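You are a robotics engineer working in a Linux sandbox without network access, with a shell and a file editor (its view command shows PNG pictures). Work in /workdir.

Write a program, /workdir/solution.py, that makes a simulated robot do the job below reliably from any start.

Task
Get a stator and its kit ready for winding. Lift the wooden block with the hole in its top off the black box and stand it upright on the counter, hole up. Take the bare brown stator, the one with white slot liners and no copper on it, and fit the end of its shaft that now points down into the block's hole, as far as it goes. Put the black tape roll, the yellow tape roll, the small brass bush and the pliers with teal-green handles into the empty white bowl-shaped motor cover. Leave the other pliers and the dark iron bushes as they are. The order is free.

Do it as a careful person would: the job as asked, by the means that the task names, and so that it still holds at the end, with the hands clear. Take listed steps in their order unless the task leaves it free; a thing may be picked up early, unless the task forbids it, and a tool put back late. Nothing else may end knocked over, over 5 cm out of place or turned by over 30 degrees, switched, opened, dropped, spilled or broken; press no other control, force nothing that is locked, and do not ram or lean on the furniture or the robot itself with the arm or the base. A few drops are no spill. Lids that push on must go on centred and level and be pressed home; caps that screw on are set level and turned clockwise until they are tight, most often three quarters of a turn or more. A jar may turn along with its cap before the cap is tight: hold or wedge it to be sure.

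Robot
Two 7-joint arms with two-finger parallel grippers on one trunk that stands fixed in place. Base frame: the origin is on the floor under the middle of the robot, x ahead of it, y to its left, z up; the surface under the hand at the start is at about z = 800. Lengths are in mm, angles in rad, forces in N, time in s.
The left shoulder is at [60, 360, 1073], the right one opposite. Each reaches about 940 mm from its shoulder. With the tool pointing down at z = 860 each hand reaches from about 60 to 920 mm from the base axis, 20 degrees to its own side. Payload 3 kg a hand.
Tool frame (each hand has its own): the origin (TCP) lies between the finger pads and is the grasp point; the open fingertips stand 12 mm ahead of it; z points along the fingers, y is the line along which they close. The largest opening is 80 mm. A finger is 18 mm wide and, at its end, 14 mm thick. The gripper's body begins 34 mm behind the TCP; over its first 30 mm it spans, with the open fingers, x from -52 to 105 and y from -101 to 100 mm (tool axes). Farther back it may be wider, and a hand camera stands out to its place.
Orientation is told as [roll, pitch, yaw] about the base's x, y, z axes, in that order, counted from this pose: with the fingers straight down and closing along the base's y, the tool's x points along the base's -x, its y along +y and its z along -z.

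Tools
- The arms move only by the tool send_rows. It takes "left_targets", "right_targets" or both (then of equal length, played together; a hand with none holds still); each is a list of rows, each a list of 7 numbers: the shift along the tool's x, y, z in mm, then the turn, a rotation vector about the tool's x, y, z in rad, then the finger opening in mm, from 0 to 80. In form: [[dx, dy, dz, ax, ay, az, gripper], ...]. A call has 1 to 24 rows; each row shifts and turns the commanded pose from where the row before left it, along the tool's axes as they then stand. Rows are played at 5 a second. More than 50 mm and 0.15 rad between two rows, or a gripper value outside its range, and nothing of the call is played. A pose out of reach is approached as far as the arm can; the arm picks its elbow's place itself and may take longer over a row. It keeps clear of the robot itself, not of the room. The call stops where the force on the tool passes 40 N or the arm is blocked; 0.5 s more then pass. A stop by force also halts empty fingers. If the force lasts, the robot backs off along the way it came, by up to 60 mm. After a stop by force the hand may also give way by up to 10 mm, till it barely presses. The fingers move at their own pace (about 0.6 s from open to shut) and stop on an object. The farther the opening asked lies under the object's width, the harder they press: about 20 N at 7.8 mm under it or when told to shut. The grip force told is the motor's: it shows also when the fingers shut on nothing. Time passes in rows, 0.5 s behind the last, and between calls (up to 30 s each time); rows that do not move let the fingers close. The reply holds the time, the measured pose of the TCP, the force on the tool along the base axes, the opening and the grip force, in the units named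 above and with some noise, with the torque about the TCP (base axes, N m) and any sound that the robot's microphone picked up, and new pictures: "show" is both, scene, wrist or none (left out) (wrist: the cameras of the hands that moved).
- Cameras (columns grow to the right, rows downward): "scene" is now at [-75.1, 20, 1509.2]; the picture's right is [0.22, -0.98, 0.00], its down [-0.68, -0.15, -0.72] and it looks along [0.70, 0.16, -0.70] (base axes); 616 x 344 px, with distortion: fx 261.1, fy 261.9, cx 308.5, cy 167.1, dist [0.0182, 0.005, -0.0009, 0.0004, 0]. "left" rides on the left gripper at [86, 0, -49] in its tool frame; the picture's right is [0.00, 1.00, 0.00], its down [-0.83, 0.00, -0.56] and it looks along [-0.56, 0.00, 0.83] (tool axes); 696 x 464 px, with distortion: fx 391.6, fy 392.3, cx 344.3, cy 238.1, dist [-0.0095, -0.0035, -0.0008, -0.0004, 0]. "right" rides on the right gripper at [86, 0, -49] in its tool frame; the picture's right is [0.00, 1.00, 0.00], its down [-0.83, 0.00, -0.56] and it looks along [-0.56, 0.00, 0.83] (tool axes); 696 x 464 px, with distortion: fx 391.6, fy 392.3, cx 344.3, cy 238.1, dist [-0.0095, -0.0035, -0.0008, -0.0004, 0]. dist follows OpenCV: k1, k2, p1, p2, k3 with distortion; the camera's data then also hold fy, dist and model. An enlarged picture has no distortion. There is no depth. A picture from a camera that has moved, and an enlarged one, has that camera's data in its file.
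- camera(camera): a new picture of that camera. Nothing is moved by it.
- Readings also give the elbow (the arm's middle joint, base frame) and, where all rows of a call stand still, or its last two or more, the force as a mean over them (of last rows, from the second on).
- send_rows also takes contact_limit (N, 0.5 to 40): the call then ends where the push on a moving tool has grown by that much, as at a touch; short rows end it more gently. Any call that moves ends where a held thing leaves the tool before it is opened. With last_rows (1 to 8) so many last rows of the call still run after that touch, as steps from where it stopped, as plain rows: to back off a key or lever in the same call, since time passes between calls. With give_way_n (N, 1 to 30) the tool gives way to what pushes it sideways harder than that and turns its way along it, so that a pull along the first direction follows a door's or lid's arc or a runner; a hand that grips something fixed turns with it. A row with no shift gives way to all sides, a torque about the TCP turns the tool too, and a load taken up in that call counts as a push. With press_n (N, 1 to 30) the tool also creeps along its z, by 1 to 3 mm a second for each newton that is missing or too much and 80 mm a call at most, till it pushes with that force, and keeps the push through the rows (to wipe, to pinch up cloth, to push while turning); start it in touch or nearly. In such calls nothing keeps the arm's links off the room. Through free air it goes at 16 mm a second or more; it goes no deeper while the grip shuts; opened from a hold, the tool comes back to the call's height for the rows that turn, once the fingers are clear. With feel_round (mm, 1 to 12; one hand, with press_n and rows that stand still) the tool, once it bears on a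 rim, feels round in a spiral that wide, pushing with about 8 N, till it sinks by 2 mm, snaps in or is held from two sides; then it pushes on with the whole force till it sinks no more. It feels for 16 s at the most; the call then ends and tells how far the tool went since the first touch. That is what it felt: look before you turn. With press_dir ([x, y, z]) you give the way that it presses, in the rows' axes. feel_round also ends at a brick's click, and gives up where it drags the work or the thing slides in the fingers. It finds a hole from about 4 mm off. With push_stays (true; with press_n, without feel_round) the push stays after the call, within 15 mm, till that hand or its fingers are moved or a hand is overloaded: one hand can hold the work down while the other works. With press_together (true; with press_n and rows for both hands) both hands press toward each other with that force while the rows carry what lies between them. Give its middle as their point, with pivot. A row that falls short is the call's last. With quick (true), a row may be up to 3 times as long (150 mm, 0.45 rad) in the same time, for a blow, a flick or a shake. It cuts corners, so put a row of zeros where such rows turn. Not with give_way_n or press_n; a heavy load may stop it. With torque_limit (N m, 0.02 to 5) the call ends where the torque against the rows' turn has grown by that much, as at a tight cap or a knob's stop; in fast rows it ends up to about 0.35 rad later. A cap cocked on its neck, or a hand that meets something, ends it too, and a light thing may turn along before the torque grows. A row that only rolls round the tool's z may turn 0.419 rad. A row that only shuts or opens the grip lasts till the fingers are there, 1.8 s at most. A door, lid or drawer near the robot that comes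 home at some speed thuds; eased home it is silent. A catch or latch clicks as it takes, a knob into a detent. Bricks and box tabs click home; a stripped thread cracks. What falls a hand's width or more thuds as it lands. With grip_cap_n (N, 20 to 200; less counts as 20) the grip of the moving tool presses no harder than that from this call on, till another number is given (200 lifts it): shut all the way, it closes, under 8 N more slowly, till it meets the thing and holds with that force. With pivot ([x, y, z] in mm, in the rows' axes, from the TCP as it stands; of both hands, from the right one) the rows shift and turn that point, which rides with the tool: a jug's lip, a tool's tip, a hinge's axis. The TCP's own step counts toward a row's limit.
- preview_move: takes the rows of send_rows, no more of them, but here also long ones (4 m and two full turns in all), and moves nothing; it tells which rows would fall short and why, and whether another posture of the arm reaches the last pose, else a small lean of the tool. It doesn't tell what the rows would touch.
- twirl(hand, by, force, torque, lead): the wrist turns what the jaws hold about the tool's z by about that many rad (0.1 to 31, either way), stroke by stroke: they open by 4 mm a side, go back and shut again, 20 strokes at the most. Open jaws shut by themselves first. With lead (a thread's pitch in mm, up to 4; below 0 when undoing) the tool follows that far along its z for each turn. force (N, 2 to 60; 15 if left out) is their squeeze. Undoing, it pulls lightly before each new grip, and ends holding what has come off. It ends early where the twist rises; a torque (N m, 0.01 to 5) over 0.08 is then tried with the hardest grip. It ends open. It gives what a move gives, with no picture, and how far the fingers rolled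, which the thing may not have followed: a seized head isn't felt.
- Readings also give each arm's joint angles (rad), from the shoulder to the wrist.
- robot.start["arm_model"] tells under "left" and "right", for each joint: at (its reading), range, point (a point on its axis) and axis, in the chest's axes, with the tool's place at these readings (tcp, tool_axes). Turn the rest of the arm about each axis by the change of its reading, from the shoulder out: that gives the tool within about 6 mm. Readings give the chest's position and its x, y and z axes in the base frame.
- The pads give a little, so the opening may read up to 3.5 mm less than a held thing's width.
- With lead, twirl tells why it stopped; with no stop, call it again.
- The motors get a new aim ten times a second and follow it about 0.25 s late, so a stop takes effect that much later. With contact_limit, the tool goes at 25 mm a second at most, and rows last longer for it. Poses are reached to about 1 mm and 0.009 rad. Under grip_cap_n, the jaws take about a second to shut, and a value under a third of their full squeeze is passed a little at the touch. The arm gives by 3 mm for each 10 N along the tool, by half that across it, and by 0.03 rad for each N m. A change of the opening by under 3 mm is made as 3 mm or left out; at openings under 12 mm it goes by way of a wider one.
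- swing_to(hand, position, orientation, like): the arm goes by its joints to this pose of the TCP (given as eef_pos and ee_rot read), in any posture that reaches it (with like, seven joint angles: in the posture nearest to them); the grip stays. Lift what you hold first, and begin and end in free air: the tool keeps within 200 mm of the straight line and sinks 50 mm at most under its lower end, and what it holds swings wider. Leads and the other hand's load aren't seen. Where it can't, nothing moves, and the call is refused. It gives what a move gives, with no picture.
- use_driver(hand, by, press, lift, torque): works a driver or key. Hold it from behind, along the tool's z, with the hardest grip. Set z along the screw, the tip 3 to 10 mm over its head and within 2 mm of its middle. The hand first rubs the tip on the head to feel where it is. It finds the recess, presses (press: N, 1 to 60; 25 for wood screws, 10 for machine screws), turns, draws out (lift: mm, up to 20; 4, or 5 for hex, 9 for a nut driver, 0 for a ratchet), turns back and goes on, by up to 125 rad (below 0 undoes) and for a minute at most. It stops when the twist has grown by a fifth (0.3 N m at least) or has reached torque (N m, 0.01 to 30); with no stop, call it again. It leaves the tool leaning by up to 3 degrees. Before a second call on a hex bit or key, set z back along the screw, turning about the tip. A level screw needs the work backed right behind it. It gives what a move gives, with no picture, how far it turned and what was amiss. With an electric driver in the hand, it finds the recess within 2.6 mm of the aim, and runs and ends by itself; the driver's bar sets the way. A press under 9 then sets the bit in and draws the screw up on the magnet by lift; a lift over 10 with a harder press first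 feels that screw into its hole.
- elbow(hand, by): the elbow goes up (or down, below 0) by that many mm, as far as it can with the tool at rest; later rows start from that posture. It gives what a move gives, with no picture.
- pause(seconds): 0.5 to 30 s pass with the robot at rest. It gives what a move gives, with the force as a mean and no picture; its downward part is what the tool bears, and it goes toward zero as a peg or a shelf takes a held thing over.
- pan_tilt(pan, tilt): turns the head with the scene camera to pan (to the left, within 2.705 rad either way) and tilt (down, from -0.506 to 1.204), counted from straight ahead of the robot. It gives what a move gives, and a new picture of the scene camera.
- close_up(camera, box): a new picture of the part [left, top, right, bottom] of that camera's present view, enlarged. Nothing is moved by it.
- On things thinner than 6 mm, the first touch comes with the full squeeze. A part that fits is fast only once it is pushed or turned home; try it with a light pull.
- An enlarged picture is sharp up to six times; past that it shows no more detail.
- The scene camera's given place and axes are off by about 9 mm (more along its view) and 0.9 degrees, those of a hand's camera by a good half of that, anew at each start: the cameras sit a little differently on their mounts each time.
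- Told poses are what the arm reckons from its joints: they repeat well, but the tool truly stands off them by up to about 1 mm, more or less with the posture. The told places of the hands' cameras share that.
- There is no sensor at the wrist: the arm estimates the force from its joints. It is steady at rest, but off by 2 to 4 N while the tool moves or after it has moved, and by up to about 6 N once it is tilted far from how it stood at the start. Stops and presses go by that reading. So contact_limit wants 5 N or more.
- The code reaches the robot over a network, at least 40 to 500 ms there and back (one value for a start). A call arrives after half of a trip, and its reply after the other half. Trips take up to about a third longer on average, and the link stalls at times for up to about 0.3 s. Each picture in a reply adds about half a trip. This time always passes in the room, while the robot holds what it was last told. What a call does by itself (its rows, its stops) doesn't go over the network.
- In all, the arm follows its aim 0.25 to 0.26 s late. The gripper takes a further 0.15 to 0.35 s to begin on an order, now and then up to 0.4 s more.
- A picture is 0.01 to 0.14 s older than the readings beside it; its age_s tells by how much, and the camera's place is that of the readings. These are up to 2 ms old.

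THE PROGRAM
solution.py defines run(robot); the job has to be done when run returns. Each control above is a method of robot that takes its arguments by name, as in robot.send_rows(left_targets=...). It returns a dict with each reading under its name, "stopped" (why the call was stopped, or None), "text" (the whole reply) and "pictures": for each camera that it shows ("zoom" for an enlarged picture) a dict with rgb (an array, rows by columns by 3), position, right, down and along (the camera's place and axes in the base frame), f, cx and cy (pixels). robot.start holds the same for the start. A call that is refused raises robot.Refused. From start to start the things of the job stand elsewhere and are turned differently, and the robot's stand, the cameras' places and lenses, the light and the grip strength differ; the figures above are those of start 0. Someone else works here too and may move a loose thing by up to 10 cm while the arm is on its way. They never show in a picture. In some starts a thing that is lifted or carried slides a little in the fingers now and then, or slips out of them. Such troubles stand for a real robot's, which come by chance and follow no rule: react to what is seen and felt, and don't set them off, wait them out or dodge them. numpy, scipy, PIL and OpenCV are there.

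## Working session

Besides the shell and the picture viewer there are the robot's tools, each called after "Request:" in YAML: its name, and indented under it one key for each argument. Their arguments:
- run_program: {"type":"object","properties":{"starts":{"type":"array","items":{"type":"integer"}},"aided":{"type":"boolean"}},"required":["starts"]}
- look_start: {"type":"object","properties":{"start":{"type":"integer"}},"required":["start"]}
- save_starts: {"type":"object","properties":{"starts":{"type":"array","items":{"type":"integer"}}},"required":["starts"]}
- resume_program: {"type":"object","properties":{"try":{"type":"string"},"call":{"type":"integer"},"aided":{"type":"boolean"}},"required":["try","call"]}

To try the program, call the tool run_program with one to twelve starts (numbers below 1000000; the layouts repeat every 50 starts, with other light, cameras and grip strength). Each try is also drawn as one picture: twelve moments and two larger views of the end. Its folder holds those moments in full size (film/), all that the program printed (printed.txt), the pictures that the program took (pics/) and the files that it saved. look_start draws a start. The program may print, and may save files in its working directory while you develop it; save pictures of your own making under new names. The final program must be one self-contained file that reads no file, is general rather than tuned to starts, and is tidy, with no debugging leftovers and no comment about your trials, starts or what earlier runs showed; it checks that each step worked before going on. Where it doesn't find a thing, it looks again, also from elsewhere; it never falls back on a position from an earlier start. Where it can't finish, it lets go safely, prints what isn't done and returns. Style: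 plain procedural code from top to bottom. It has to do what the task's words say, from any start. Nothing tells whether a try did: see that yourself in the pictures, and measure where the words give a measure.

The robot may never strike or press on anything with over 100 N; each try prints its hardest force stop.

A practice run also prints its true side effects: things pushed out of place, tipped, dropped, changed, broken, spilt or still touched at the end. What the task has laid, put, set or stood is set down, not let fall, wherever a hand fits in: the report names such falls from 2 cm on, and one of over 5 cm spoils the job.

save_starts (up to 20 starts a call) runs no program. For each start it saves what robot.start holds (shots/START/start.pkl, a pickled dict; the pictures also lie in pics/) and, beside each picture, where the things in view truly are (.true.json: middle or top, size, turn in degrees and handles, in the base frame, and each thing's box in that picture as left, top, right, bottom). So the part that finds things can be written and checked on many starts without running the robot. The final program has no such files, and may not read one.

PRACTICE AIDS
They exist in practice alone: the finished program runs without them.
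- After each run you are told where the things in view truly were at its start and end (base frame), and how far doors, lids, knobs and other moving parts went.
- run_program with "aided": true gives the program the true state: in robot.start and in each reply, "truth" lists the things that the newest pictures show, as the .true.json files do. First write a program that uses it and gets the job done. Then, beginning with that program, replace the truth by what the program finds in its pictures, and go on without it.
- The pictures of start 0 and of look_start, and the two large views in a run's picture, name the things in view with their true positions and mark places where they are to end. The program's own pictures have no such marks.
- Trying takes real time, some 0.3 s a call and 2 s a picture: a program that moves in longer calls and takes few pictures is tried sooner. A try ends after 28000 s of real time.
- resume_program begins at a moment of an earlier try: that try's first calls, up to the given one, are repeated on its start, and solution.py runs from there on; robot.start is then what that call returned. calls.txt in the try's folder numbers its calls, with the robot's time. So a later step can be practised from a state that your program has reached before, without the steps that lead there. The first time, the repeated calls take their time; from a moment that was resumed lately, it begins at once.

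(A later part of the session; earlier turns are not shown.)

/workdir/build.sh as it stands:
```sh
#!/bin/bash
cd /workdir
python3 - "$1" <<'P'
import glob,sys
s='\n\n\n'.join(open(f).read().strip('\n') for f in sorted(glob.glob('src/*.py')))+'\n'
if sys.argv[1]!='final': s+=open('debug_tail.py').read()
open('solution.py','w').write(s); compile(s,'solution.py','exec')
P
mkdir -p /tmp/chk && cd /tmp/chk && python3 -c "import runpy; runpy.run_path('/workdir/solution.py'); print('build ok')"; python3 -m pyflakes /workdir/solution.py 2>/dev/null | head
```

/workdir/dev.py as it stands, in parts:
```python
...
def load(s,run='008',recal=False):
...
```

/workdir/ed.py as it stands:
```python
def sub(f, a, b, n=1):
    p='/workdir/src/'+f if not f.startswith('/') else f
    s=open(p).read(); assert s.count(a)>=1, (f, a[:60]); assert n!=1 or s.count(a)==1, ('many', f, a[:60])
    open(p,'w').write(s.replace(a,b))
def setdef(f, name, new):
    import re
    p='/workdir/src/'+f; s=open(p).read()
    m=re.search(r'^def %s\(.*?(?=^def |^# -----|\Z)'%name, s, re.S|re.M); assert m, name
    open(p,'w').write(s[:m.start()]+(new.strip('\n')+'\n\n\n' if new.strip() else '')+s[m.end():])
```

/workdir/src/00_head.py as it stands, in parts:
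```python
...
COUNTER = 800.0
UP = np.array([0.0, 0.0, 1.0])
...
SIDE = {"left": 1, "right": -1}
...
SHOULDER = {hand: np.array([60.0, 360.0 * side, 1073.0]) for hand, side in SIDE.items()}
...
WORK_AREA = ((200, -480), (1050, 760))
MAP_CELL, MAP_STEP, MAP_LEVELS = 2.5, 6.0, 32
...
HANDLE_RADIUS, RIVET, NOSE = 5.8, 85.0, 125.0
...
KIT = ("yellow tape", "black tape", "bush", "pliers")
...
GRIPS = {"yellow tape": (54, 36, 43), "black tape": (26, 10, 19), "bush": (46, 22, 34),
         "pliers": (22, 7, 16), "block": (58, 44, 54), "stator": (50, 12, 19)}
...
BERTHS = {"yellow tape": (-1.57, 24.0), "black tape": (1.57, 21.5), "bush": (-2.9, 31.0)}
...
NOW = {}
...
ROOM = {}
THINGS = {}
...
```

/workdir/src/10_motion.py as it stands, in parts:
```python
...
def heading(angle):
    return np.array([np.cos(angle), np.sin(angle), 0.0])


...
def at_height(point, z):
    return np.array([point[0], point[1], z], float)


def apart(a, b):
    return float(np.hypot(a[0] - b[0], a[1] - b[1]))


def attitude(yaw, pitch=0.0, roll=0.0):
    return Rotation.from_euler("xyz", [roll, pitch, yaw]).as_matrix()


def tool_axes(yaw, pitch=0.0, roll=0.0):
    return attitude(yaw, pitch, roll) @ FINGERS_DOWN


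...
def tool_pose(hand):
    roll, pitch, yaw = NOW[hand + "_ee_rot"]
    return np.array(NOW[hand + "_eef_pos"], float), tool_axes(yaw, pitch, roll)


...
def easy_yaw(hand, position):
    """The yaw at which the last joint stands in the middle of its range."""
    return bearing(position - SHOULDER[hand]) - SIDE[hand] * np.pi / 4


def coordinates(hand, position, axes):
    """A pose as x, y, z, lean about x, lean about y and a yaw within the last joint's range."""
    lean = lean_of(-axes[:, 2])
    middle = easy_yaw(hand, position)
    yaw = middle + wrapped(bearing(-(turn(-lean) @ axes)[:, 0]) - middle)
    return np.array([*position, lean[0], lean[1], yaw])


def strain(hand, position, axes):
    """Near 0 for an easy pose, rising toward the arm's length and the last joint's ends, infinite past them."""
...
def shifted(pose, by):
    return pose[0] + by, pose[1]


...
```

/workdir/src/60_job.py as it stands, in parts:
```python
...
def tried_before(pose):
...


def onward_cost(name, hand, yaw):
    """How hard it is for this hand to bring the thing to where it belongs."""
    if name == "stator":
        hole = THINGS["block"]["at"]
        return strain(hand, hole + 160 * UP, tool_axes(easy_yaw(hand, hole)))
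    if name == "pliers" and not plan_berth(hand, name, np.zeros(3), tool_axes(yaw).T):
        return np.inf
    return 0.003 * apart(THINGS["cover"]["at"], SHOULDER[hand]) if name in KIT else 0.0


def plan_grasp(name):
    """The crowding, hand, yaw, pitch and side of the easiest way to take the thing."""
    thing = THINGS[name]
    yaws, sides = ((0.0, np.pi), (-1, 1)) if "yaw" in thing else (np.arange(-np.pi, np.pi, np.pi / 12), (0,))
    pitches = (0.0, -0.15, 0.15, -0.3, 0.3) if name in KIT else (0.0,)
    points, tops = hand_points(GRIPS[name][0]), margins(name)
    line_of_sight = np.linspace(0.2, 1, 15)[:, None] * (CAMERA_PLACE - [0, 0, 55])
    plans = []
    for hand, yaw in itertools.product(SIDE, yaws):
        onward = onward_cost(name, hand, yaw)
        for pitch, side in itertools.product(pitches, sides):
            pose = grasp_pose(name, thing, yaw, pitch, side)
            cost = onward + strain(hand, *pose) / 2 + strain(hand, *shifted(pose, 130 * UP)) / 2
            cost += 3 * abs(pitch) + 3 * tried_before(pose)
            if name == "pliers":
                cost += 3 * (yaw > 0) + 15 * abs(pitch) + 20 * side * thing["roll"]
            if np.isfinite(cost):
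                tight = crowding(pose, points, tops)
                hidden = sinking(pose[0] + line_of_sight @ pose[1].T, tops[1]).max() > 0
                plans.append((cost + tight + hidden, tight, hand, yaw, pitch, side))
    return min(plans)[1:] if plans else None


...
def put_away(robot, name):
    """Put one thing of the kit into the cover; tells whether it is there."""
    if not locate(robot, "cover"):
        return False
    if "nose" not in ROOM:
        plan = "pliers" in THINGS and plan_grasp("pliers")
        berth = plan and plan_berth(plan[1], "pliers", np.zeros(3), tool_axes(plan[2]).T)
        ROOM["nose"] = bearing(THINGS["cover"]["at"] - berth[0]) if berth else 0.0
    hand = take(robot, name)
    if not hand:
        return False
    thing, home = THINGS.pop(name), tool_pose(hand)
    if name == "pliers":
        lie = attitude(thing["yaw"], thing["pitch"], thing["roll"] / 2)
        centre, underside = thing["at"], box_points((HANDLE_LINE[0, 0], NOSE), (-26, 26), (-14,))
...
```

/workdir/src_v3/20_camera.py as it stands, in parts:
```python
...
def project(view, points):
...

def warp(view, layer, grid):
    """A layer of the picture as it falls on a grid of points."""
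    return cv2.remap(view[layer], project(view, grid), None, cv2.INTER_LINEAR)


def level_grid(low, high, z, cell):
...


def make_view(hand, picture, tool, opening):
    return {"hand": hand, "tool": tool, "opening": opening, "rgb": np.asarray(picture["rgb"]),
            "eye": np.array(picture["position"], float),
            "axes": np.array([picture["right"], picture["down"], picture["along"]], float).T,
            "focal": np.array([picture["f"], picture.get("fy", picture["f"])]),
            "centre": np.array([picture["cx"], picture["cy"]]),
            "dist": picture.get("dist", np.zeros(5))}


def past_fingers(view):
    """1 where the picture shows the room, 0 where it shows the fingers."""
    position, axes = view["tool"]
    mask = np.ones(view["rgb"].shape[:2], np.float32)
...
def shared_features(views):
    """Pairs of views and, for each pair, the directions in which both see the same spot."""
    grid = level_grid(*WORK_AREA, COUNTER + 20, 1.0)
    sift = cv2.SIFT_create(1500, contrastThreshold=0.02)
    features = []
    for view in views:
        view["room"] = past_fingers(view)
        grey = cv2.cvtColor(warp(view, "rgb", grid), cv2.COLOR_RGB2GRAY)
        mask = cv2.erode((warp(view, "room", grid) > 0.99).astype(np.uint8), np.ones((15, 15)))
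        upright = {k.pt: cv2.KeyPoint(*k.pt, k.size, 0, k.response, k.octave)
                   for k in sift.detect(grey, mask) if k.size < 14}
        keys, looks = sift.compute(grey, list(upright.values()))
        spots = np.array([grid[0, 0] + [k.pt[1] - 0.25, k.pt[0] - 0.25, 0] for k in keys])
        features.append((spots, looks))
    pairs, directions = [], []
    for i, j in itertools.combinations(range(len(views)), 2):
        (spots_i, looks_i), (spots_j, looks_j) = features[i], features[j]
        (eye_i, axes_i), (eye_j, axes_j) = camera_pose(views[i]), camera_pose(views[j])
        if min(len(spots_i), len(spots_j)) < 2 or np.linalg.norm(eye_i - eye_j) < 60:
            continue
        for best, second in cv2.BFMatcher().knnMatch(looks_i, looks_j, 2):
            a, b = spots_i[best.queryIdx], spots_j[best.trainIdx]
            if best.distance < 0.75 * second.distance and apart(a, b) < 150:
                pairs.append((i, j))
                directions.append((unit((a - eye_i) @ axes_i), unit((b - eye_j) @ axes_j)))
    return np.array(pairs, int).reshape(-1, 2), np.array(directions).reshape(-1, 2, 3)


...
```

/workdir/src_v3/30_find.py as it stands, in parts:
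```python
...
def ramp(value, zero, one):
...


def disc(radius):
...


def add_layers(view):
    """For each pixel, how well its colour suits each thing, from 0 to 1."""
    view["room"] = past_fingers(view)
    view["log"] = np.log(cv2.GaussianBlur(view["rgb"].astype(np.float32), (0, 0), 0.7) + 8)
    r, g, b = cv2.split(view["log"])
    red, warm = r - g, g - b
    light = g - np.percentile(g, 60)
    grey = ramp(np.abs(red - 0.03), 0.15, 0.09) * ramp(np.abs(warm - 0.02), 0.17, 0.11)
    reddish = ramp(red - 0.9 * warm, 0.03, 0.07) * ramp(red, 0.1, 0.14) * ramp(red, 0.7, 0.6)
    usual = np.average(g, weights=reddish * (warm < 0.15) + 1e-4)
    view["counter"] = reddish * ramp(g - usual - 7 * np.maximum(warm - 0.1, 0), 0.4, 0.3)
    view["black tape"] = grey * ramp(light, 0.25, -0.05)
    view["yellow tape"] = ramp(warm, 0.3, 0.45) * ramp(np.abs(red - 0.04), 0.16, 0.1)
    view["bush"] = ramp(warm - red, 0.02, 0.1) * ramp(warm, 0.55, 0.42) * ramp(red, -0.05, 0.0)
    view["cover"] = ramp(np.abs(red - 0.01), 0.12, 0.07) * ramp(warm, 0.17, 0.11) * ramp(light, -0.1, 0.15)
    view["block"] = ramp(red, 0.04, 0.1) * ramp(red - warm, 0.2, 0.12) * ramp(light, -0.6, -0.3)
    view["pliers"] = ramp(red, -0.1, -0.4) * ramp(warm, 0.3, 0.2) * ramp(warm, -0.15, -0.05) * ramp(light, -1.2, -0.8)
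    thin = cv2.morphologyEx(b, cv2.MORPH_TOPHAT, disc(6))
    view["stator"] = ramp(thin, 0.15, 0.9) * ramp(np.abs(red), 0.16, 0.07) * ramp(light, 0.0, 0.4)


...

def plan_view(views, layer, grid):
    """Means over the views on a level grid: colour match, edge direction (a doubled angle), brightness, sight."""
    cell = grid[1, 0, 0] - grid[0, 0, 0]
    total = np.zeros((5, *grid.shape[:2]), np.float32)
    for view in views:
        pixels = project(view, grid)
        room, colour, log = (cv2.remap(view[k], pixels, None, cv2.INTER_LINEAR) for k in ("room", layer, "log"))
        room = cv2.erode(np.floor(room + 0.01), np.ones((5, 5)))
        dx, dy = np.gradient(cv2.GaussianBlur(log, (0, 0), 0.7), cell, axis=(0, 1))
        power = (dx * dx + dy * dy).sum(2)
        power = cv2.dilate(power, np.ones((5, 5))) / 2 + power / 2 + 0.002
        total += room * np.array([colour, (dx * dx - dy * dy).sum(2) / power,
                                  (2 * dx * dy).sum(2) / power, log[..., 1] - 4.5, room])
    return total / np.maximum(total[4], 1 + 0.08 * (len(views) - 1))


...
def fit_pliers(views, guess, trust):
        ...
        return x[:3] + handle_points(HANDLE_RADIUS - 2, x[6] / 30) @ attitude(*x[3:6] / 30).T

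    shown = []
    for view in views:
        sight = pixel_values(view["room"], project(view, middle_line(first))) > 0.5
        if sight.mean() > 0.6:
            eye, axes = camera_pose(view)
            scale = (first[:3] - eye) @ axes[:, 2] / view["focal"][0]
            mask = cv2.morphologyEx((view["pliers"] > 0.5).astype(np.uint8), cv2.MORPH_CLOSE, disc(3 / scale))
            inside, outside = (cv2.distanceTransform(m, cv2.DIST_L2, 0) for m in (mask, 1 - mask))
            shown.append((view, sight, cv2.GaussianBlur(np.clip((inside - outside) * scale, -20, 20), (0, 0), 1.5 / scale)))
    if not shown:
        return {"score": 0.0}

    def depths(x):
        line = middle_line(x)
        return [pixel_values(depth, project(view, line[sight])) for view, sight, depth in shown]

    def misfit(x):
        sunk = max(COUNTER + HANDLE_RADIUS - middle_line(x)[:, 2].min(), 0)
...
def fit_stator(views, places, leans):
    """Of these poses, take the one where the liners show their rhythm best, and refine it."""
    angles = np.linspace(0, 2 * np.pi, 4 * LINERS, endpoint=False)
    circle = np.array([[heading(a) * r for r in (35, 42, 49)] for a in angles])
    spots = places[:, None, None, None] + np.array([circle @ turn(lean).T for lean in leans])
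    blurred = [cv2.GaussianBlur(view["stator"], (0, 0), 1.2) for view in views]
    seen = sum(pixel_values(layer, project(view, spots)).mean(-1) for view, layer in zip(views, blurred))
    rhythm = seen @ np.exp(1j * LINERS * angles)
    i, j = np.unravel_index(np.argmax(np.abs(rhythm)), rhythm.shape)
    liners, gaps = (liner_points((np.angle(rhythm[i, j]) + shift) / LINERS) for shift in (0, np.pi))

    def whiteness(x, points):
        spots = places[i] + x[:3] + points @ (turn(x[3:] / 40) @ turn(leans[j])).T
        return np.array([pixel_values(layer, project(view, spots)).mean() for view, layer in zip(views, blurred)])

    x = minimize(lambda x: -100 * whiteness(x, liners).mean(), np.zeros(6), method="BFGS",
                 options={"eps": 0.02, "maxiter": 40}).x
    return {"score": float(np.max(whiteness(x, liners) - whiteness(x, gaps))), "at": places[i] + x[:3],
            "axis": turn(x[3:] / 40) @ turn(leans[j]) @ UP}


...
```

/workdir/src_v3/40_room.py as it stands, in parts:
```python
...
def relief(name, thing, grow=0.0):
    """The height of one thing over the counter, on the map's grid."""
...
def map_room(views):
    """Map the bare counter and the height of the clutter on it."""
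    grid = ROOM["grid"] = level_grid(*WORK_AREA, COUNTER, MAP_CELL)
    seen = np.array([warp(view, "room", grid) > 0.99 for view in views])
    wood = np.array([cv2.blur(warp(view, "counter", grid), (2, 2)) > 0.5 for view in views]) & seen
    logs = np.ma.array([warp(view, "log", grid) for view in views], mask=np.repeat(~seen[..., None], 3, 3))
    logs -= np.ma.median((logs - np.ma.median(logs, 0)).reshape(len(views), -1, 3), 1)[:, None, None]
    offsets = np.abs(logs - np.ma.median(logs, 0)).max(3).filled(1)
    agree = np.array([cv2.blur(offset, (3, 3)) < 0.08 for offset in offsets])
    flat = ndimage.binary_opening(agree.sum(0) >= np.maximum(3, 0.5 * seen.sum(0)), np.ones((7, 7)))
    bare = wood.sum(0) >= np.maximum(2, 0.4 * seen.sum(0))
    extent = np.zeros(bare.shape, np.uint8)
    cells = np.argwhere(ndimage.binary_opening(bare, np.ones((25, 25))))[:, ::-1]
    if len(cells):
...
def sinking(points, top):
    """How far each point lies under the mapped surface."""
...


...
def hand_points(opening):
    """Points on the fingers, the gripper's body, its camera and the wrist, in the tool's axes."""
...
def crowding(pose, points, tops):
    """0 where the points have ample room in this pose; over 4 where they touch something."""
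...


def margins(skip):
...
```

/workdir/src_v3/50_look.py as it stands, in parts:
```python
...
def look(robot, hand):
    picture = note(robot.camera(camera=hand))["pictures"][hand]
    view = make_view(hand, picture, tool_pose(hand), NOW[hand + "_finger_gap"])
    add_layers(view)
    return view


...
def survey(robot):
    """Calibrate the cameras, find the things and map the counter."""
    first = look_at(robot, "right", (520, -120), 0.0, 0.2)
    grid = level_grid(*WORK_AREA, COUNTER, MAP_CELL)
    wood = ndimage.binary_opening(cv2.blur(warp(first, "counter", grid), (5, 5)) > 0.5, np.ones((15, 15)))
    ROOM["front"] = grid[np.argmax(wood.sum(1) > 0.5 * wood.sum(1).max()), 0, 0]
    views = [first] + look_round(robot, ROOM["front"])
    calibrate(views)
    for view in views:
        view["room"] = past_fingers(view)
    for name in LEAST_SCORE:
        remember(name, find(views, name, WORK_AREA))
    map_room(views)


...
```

```bash
cd /workdir && python3 - <<'P'
from ed import *
f='20_camera.py'
setdef(f,'warp','''def warp(view, layer, grid):
    """A layer of the view's picture as it falls on a grid of points."""
    return cv2.remap(layer, project(view, grid), None, cv2.INTER_LINEAR)
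''')
setdef(f,'make_view','''def make_view(hand, picture, tool, opening):
    rgb = np.asarray(picture["rgb"])
    view = {"hand": hand, "tool": tool, "opening": opening, "rgb": rgb,
            "log": np.log(cv2.GaussianBlur(rgb.astype(np.float32), (0, 0), 0.7) + 8),
            "eye": np.array(picture["position"], float),
            "axes": np.array([picture["right"], picture["down"], picture["along"]], float).T,
            "focal": np.array([picture["f"], picture.get("fy", picture["f"])]),
            "centre": np.array([picture["cx"], picture["cy"]]),
            "dist": picture.get("dist", np.zeros(5))}
    view["room"] = past_fingers(view)
    return view
''')
sub(f,'''    grid = level_grid(*WORK_AREA, COUNTER + 20, 1.0)
    sift =''','''    coarse = level_grid(*WORK_AREA, COUNTER + 20, 10.0)
    sift =''')
sub(f,'''        view["room"] = past_fingers(view)
        grey = cv2.cvtColor(warp(view, "rgb", grid), cv2.COLOR_RGB2GRAY)
        mask = cv2.erode((warp(view, "room", grid) > 0.99).astype(np.uint8), np.ones((15, 15)))
''','''        shown = coarse[warp(view, view["room"], coarse) > 0]
        grid = level_grid(shown.min(0), shown.max(0), COUNTER + 20, 1.0)
        pixels = project(view, grid)
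        rgb, room = (cv2.remap(view[layer], pixels, None, cv2.INTER_LINEAR) for layer in ("rgb", "room"))
        grey = cv2.cvtColor(rgb, cv2.COLOR_RGB2GRAY)
        mask = cv2.erode((room > 0.99).astype(np.uint8), np.ones((15, 15)))
''')
f='30_find.py'
setdef(f,'add_layers','''def colour_match(view, name):
    """For each pixel, how well its colour suits the thing, from 0 to 1. Of the stator, that is its liners."""
    r, g, b = cv2.split(view["log"])
    red, warm, light = r - g, g - b, g - np.percentile(g[::4, ::4], 60)
    if name == "counter":
        reddish = ramp(red - 0.9 * warm, 0.03, 0.07) * ramp(red, 0.1, 0.14) * ramp(red, 0.7, 0.6)
        usual = np.average(g, weights=reddish * (warm < 0.15) + 1e-4)
        return reddish * ramp(g - usual - 7 * np.maximum(warm - 0.1, 0), 0.4, 0.3)
    if name == "black tape":
        return ramp(abs(red - 0.03), 0.15, 0.09) * ramp(abs(warm - 0.02), 0.17, 0.11) * ramp(light, 0.25, -0.05)
    if name == "yellow tape":
        return ramp(warm, 0.3, 0.45) * ramp(abs(red - 0.04), 0.16, 0.1)
    if name == "bush":
        return ramp(warm - red, 0.02, 0.1) * ramp(warm, 0.55, 0.42) * ramp(red, -0.05, 0.0)
    if name == "cover":
        return ramp(abs(red - 0.01), 0.12, 0.07) * ramp(warm, 0.17, 0.11) * ramp(light, -0.1, 0.15)
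    if name == "block":
        return ramp(red, 0.04, 0.1) * ramp(red - warm, 0.2, 0.12) * ramp(light, -0.6, -0.3)
    if name == "pliers":
        return ramp(red, -0.1, -0.4) * ramp(abs(warm - 0.075), 0.225, 0.125) * ramp(light, -1.2, -0.8)
    thin = cv2.morphologyEx(b, cv2.MORPH_TOPHAT, disc(6))
    return ramp(thin, 0.15, 0.9) * ramp(abs(red), 0.16, 0.07) * ramp(light, 0.0, 0.4)
''')
sub(f,'def plan_view(views, layer, grid):','def plan_view(views, name, grid):')
sub(f,'''        room, colour, log = (cv2.remap(view[k], pixels, None, cv2.INTER_LINEAR) for k in ("room", layer, "log"))
''','''        layers = view["room"], colour_match(view, name), view["log"]
        room, colour, log = (cv2.remap(layer, pixels, None, cv2.INTER_LINEAR) for layer in layers)
''')
sub(f,'''            mask = cv2.morphologyEx((view["pliers"] > 0.5).astype(np.uint8), cv2.MORPH_CLOSE, disc(3 / scale))
            inside, outside = (cv2.distanceTransform(m, cv2.DIST_L2, 0) for m in (mask, 1 - mask))
            shown.append((view, sight, cv2.GaussianBlur(np.clip((inside - outside) * scale, -20, 20), (0, 0), 1.5 / scale)))
''','''            teal = (colour_match(view, "pliers") > 0.5).astype(np.uint8)
            teal = cv2.morphologyEx(teal, cv2.MORPH_CLOSE, disc(3 / scale))
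            inside, outside = (cv2.distanceTransform(mask, cv2.DIST_L2, 0) for mask in (teal, 1 - teal))
            depth = np.clip((inside - outside) * scale, -20, 20)
            shown.append((view, sight, cv2.GaussianBlur(depth, (0, 0), 1.5 / scale)))
''')
sub(f,'cv2.GaussianBlur(view["stator"], (0, 0), 1.2)','cv2.GaussianBlur(colour_match(view, "stator"), (0, 0), 1.2)')
f='40_room.py'
sub(f,'warp(view, "room", grid)','warp(view, view["room"], grid)')
sub(f,'''    wood = np.array([cv2.blur(warp(view, "counter", grid), (2, 2)) > 0.5 for view in views]) & seen''','''    wood = seen & [cv2.blur(warp(view, colour_match(view, "counter"), grid), (2, 2)) > 0.5 for view in views]''')
sub(f,'warp(view, "log", grid)','warp(view, view["log"], grid)')
f='50_look.py'
sub(f,'''    view = make_view(hand, picture, tool_pose(hand), NOW[hand + "_finger_gap"])
    add_layers(view)
    return view
''','''    return make_view(hand, picture, tool_pose(hand), NOW[hand + "_finger_gap"])
''')
sub(f,'''    wood = ndimage.binary_opening(cv2.blur(warp(first, "counter", grid), (5, 5)) > 0.5, np.ones((15, 15)))
''','''    wood = cv2.blur(warp(first, colour_match(first, "counter"), grid), (5, 5)) > 0.5
    wood = ndimage.binary_opening(wood, np.ones((15, 15)))
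''')
f='60_job.py'
setdef(f,'onward_cost','''def onward_cost(name, hand, yaw, pitch):
    """How hard it is for this hand to bring the thing to where it belongs."""
    if name == "stator":
        hole = THINGS["block"]["at"]
        return strain(hand, hole + 160 * UP, tool_axes(easy_yaw(hand, hole)))
    if name == "pliers":
        return min([cost for cost, _ in berths(hand, name, np.zeros(3), tool_axes(yaw, pitch).T)] + [np.inf])
    return 0.003 * apart(THINGS["cover"]["at"], SHOULDER[hand]) if name in KIT else 0.0
''')
sub(f,'''    for hand, yaw in itertools.product(SIDE, yaws):
        onward = onward_cost(name, hand, yaw)
        for pitch, side in itertools.product(pitches, sides):
''','''    for hand, yaw, pitch in itertools.product(SIDE, yaws, pitches):
        onward = onward_cost(name, hand, yaw, pitch)
        for side in sides:
''')
setdef(f,'plan_berth','''def berths(hand, name, middle, lie):
    """Costs and poses within reach for letting go inside the cover; middle and lie place the thing in the tool."""
    cover, found = THINGS["cover"]["at"], []
    tilts = (0.42, 0.3, 0.52, 0.62) if name == "pliers" else (0.0, -0.15, 0.15, -0.3, 0.3, 0.45)
    for yaw, tilt in itertools.product(np.arange(-np.pi, np.pi, np.pi / 18), tilts):
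        axes = attitude(yaw, tilt) @ lie.T
        if name == "pliers":
            place = cover + heading(yaw) * (47 - NOSE * np.cos(tilt))
            place[2] = max(cover[2] + 8, COUNTER + 14 + NOSE * np.sin(tilt))
            cost = 6 * abs(tilt - 0.42) + 1 - np.cos(yaw - ROOM.get("nose", yaw))
        else:
            angle, out = BERTHS[name]
            wanted = heading(ROOM["nose"] + angle)
            way = axes[:, 1] if name == "black tape" else heading(yaw) * np.sign(heading(yaw) @ wanted + 1e-6)
            place = at_height(cover + out * way, COUNTER + 32)
            cost = 2 * np.arccos(-axes[2, 2].clip(-1)) + abs(tilt) + 2 * (1 - way @ wanted)
        pose = place - axes @ middle, axes
        cost += strain(hand, *pose) / 2 + strain(hand, *shifted(pose, 80 * UP)) / 2 + 5 * tried_before(pose)
        if np.isfinite(cost):
            found.append((cost, pose))
    return found


def plan_berth(hand, name, middle, lie):
    """Of the berths, the one that is easiest and leaves the hand most room; None if there is none."""
    points, tops = hand_points(GRIPS[name][2]), margins("cover")
    rim, plans = relief("cover", THINGS["cover"]), [(np.inf, None)]
    for cost, pose in berths(hand, name, middle, lie):
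        cost += 0.2 * max(sinking(pose[0] + points @ pose[1].T, rim).max(), 0)
        plans.append((cost + crowding(pose, points, tops) / 2, pose))
    return min(plans, key=lambda plan: plan[0])[1]
''')
sub(f,'tool_axes(plan[2]).T','tool_axes(*plan[2:4]).T')
s=open('dev.py').read()
s+='''
def add_layers(v):
    v['log']=np.log(cv2.GaussianBlur(v['rgb'].astype(np.float32), (0, 0), 0.7) + 8); v['room']=past_fingers(v)
'''
open('dev.py','w').write(s)
P
./build.sh; python3 t8.py 015_start6; cat > t9.py <<'P'
exec(open('dev.py').read())
for run in sys.argv[1:]:
    ROOM.clear(); THINGS.clear()
    r,t=pickle.load(open(f'runs/{run}/room.pkl','rb')); ROOM.update(r); THINGS.update(t); ROOM['grid']=level_grid(*WORK_AREA, COUNTER, MAP_CELL)
    for n in BERTHS: THINGS.pop(n)
    THINGS.pop('stator')
    t0=time.time(); p=plan_grasp('pliers'); b=plan_berth(p[1],'pliers',np.zeros(3),tool_axes(*p[2:4]).T); print(run,p,b[0],coordinates(p[1],*b)[3:],round(time.time()-t0,1))
P
python3 t9.py 015_start8 015_start9 015_start15 014_start3; ./ev.sh 015 10 140
```

```text
build ok
start 92 MB peak 93 now 0.7 s
views 181 MB peak 182 now 0.8 s
calibrate 374 MB peak 208 now 9.3 s
{'left': array([-0.3,  2.2,  5.9, -0.9, -1.9, -3. ]), 'right': array([ -4.4,  -0.4,  -8.3, -14.4,  10.5,  -4.5])}
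yellow tape(0.61, array([530.5, 149. , 818. ])) 374 MB peak 210 now 11.4 s
black tape(0.4, array([506.5, 332.5, 818. ])) 374 MB peak 210 now 13.5 s
bush(0.67, array([558.5, -53.5, 814. ])) 374 MB peak 210 now 15.3 s
cover(0.41, array([639.5,  71. , 863. ])) 374 MB peak 252 now 17.8 s
pliers(0.91, array([403.2, 378.3, 816. ])) 374 MB peak 220 now 21.4 s
block(np.float64(0.62), array([ 610.5, -228.5,  955. ])) 388 MB peak 220 now 29.6 s
stator(0.3, array([391.9,  97.3, 857.1])) 388 MB peak 265 now 36.2 s
map 409 MB peak 304 now 39.1 s
015_start8 (np.float64(0.15889830508474576), 'left', 3.141592653589793, 0.0, -1) [873.68  28.57 886.63] [-0.47 -0.4  -0.87] 0.6
015_start9 (np.float64(0.5529661016949152), 'left', 0.0, 0.0, -1) [667.47 127.27 876.11] [ 0.49  0.18 -1.22] 0.7
015_start15 (np.float64(0.1610169491525424), 'left', 0.0, 0.0, -1) [617.97 126.77 876.11] [ 0.49  0.18 -1.22] 0.9
014_start3 (np.float64(0.163135593220339), 'right', 0.0, 0.0, -1) [579.82   8.96 876.11] [-0.51  0.09  1.4 ] 0.8
== runs/015_start6 
== runs/015_start8 Not done: pliers
49 plan_berth [left,pliers] -> None 
49 plan_berth [left,pliers] -> None 
49 plan_berth [right,pliers] -> None 
49 plan_berth [right,pliers] -> None 
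49 plan_grasp [pliers] -> None 
111   MOVED spare motor cover [840.0,70.0,833.0] [834.0,68.0,833.0] -97.0 0 
125   MOVED insulating tape roll [707.0,331.0,809.0] [684.0,311.0,809.0] -92.0 0 
127 take [black tape] -> None 
127 put_away [black tape] -> False 
159   SLID insulating tape roll [-0.92,23.9,5.5] [-0.06,22.1,9.1] 89.0 0 [787.0,118.0,913.0]
== runs/015_start9 All done.
110   MOVED insulating tape roll [557.0,331.0,809.0] [529.0,319.0,809.0] -89.0 0 
111 take [black tape] -> None 
111 put_away [black tape] -> False 
173   MOVED yellow tape roll [660.0,70.0,823.0] [655.0,69.0,826.0] -157.0 4 
242   SLID bare stator [-0.11,-0.21,46.2] [3.30,-0.70,46.7] -147.0 2 [499.0,-232.0,935.0]
288   SLID teal nose pliers [-47.2,8.5,4.5] [-47.8,7.8,2.07] -71.0 28 [669.0,88.0,857.0]
291   MOVED yellow tape roll [655.0,69.0,826.0] [658.0,71.0,823.0] -154.0 25 
== runs/015_start10 All done.
113   MOVED spare motor cover [690.0,70.0,833.0] [686.0,69.0,833.0] -94.0 0 
124   MOVED insulating tape roll [557.0,331.0,809.0] [534.0,311.0,809.0] -93.0 0 
126 take [black tape] -> None 
126 put_away [black tape] -> False 
160   MOVED yellow tape roll [662.0,62.0,823.0] [658.0,62.0,823.0] 35.0 25 
== runs/015_start11 
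== runs/015_start12 All done.
206   SLID bare stator [0.19,0.26,44.8] [-2.06,-0.82,46.2] -162.0 2 [429.0,-19.0,1010.0]
== runs/015_start14 All done.
130   MOVED yellow tape roll [621.0,99.0,823.0] [619.0,95.0,823.0] -106.0 24 
== runs/015_start15 All done.
170   MOVED yellow tape roll [612.0,67.0,823.0] [609.0,64.0,822.0] -156.0 22 
263   SLID teal nose pliers [-46.8,8.6,4.9] [-46.9,8.7,0.45] -70.0 29 [621.0,88.0,859.0]
== runs/015_start16 All done.
208   MOVED insulating tape roll [696.0,141.0,826.0] [698.0,144.0,830.0] -78.0 7 
210   MOVED insulating tape roll [698.0,144.0,830.0] [702.0,142.0,827.0] -91.0 1 
210   MOVED brass shaft bush [656.0,124.0,823.0] [657.0,131.0,820.0] 111.0 23 
246   MOVED yellow tape roll [681.0,95.0,823.0] [677.0,93.0,823.0] -5.0 24 
== runs/015_start17 All done.
75   MOVED yellow tape roll [540.0,210.0,809.0] [527.0,191.0,809.0] -89.0 0 
75   MOVED yellow tape roll [527.0,191.0,809.0] [516.0,176.0,809.0] -86.0 0 
76   MOVED yellow tape roll [516.0,176.0,809.0] [503.0,157.0,809.0] -85.0 0 
76 take [yellow tape] -> None 
76 put_away [yellow tape] -> False 
89 find [[view16,view18],yellow tape] -> None TRUE [503.0, 157.0, 809.0] -85.0 0
131 find [[view19,view30],yellow tape] -> None TRUE [503.0, 157.0, 809.0] -85.0 0
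131 take [yellow tape] -> None 
131 put_away [yellow tape] -> False 
309   MOVED insulating tape roll [710.0,78.0,825.0] [713.0,74.0,826.0] -127.0 4 
```

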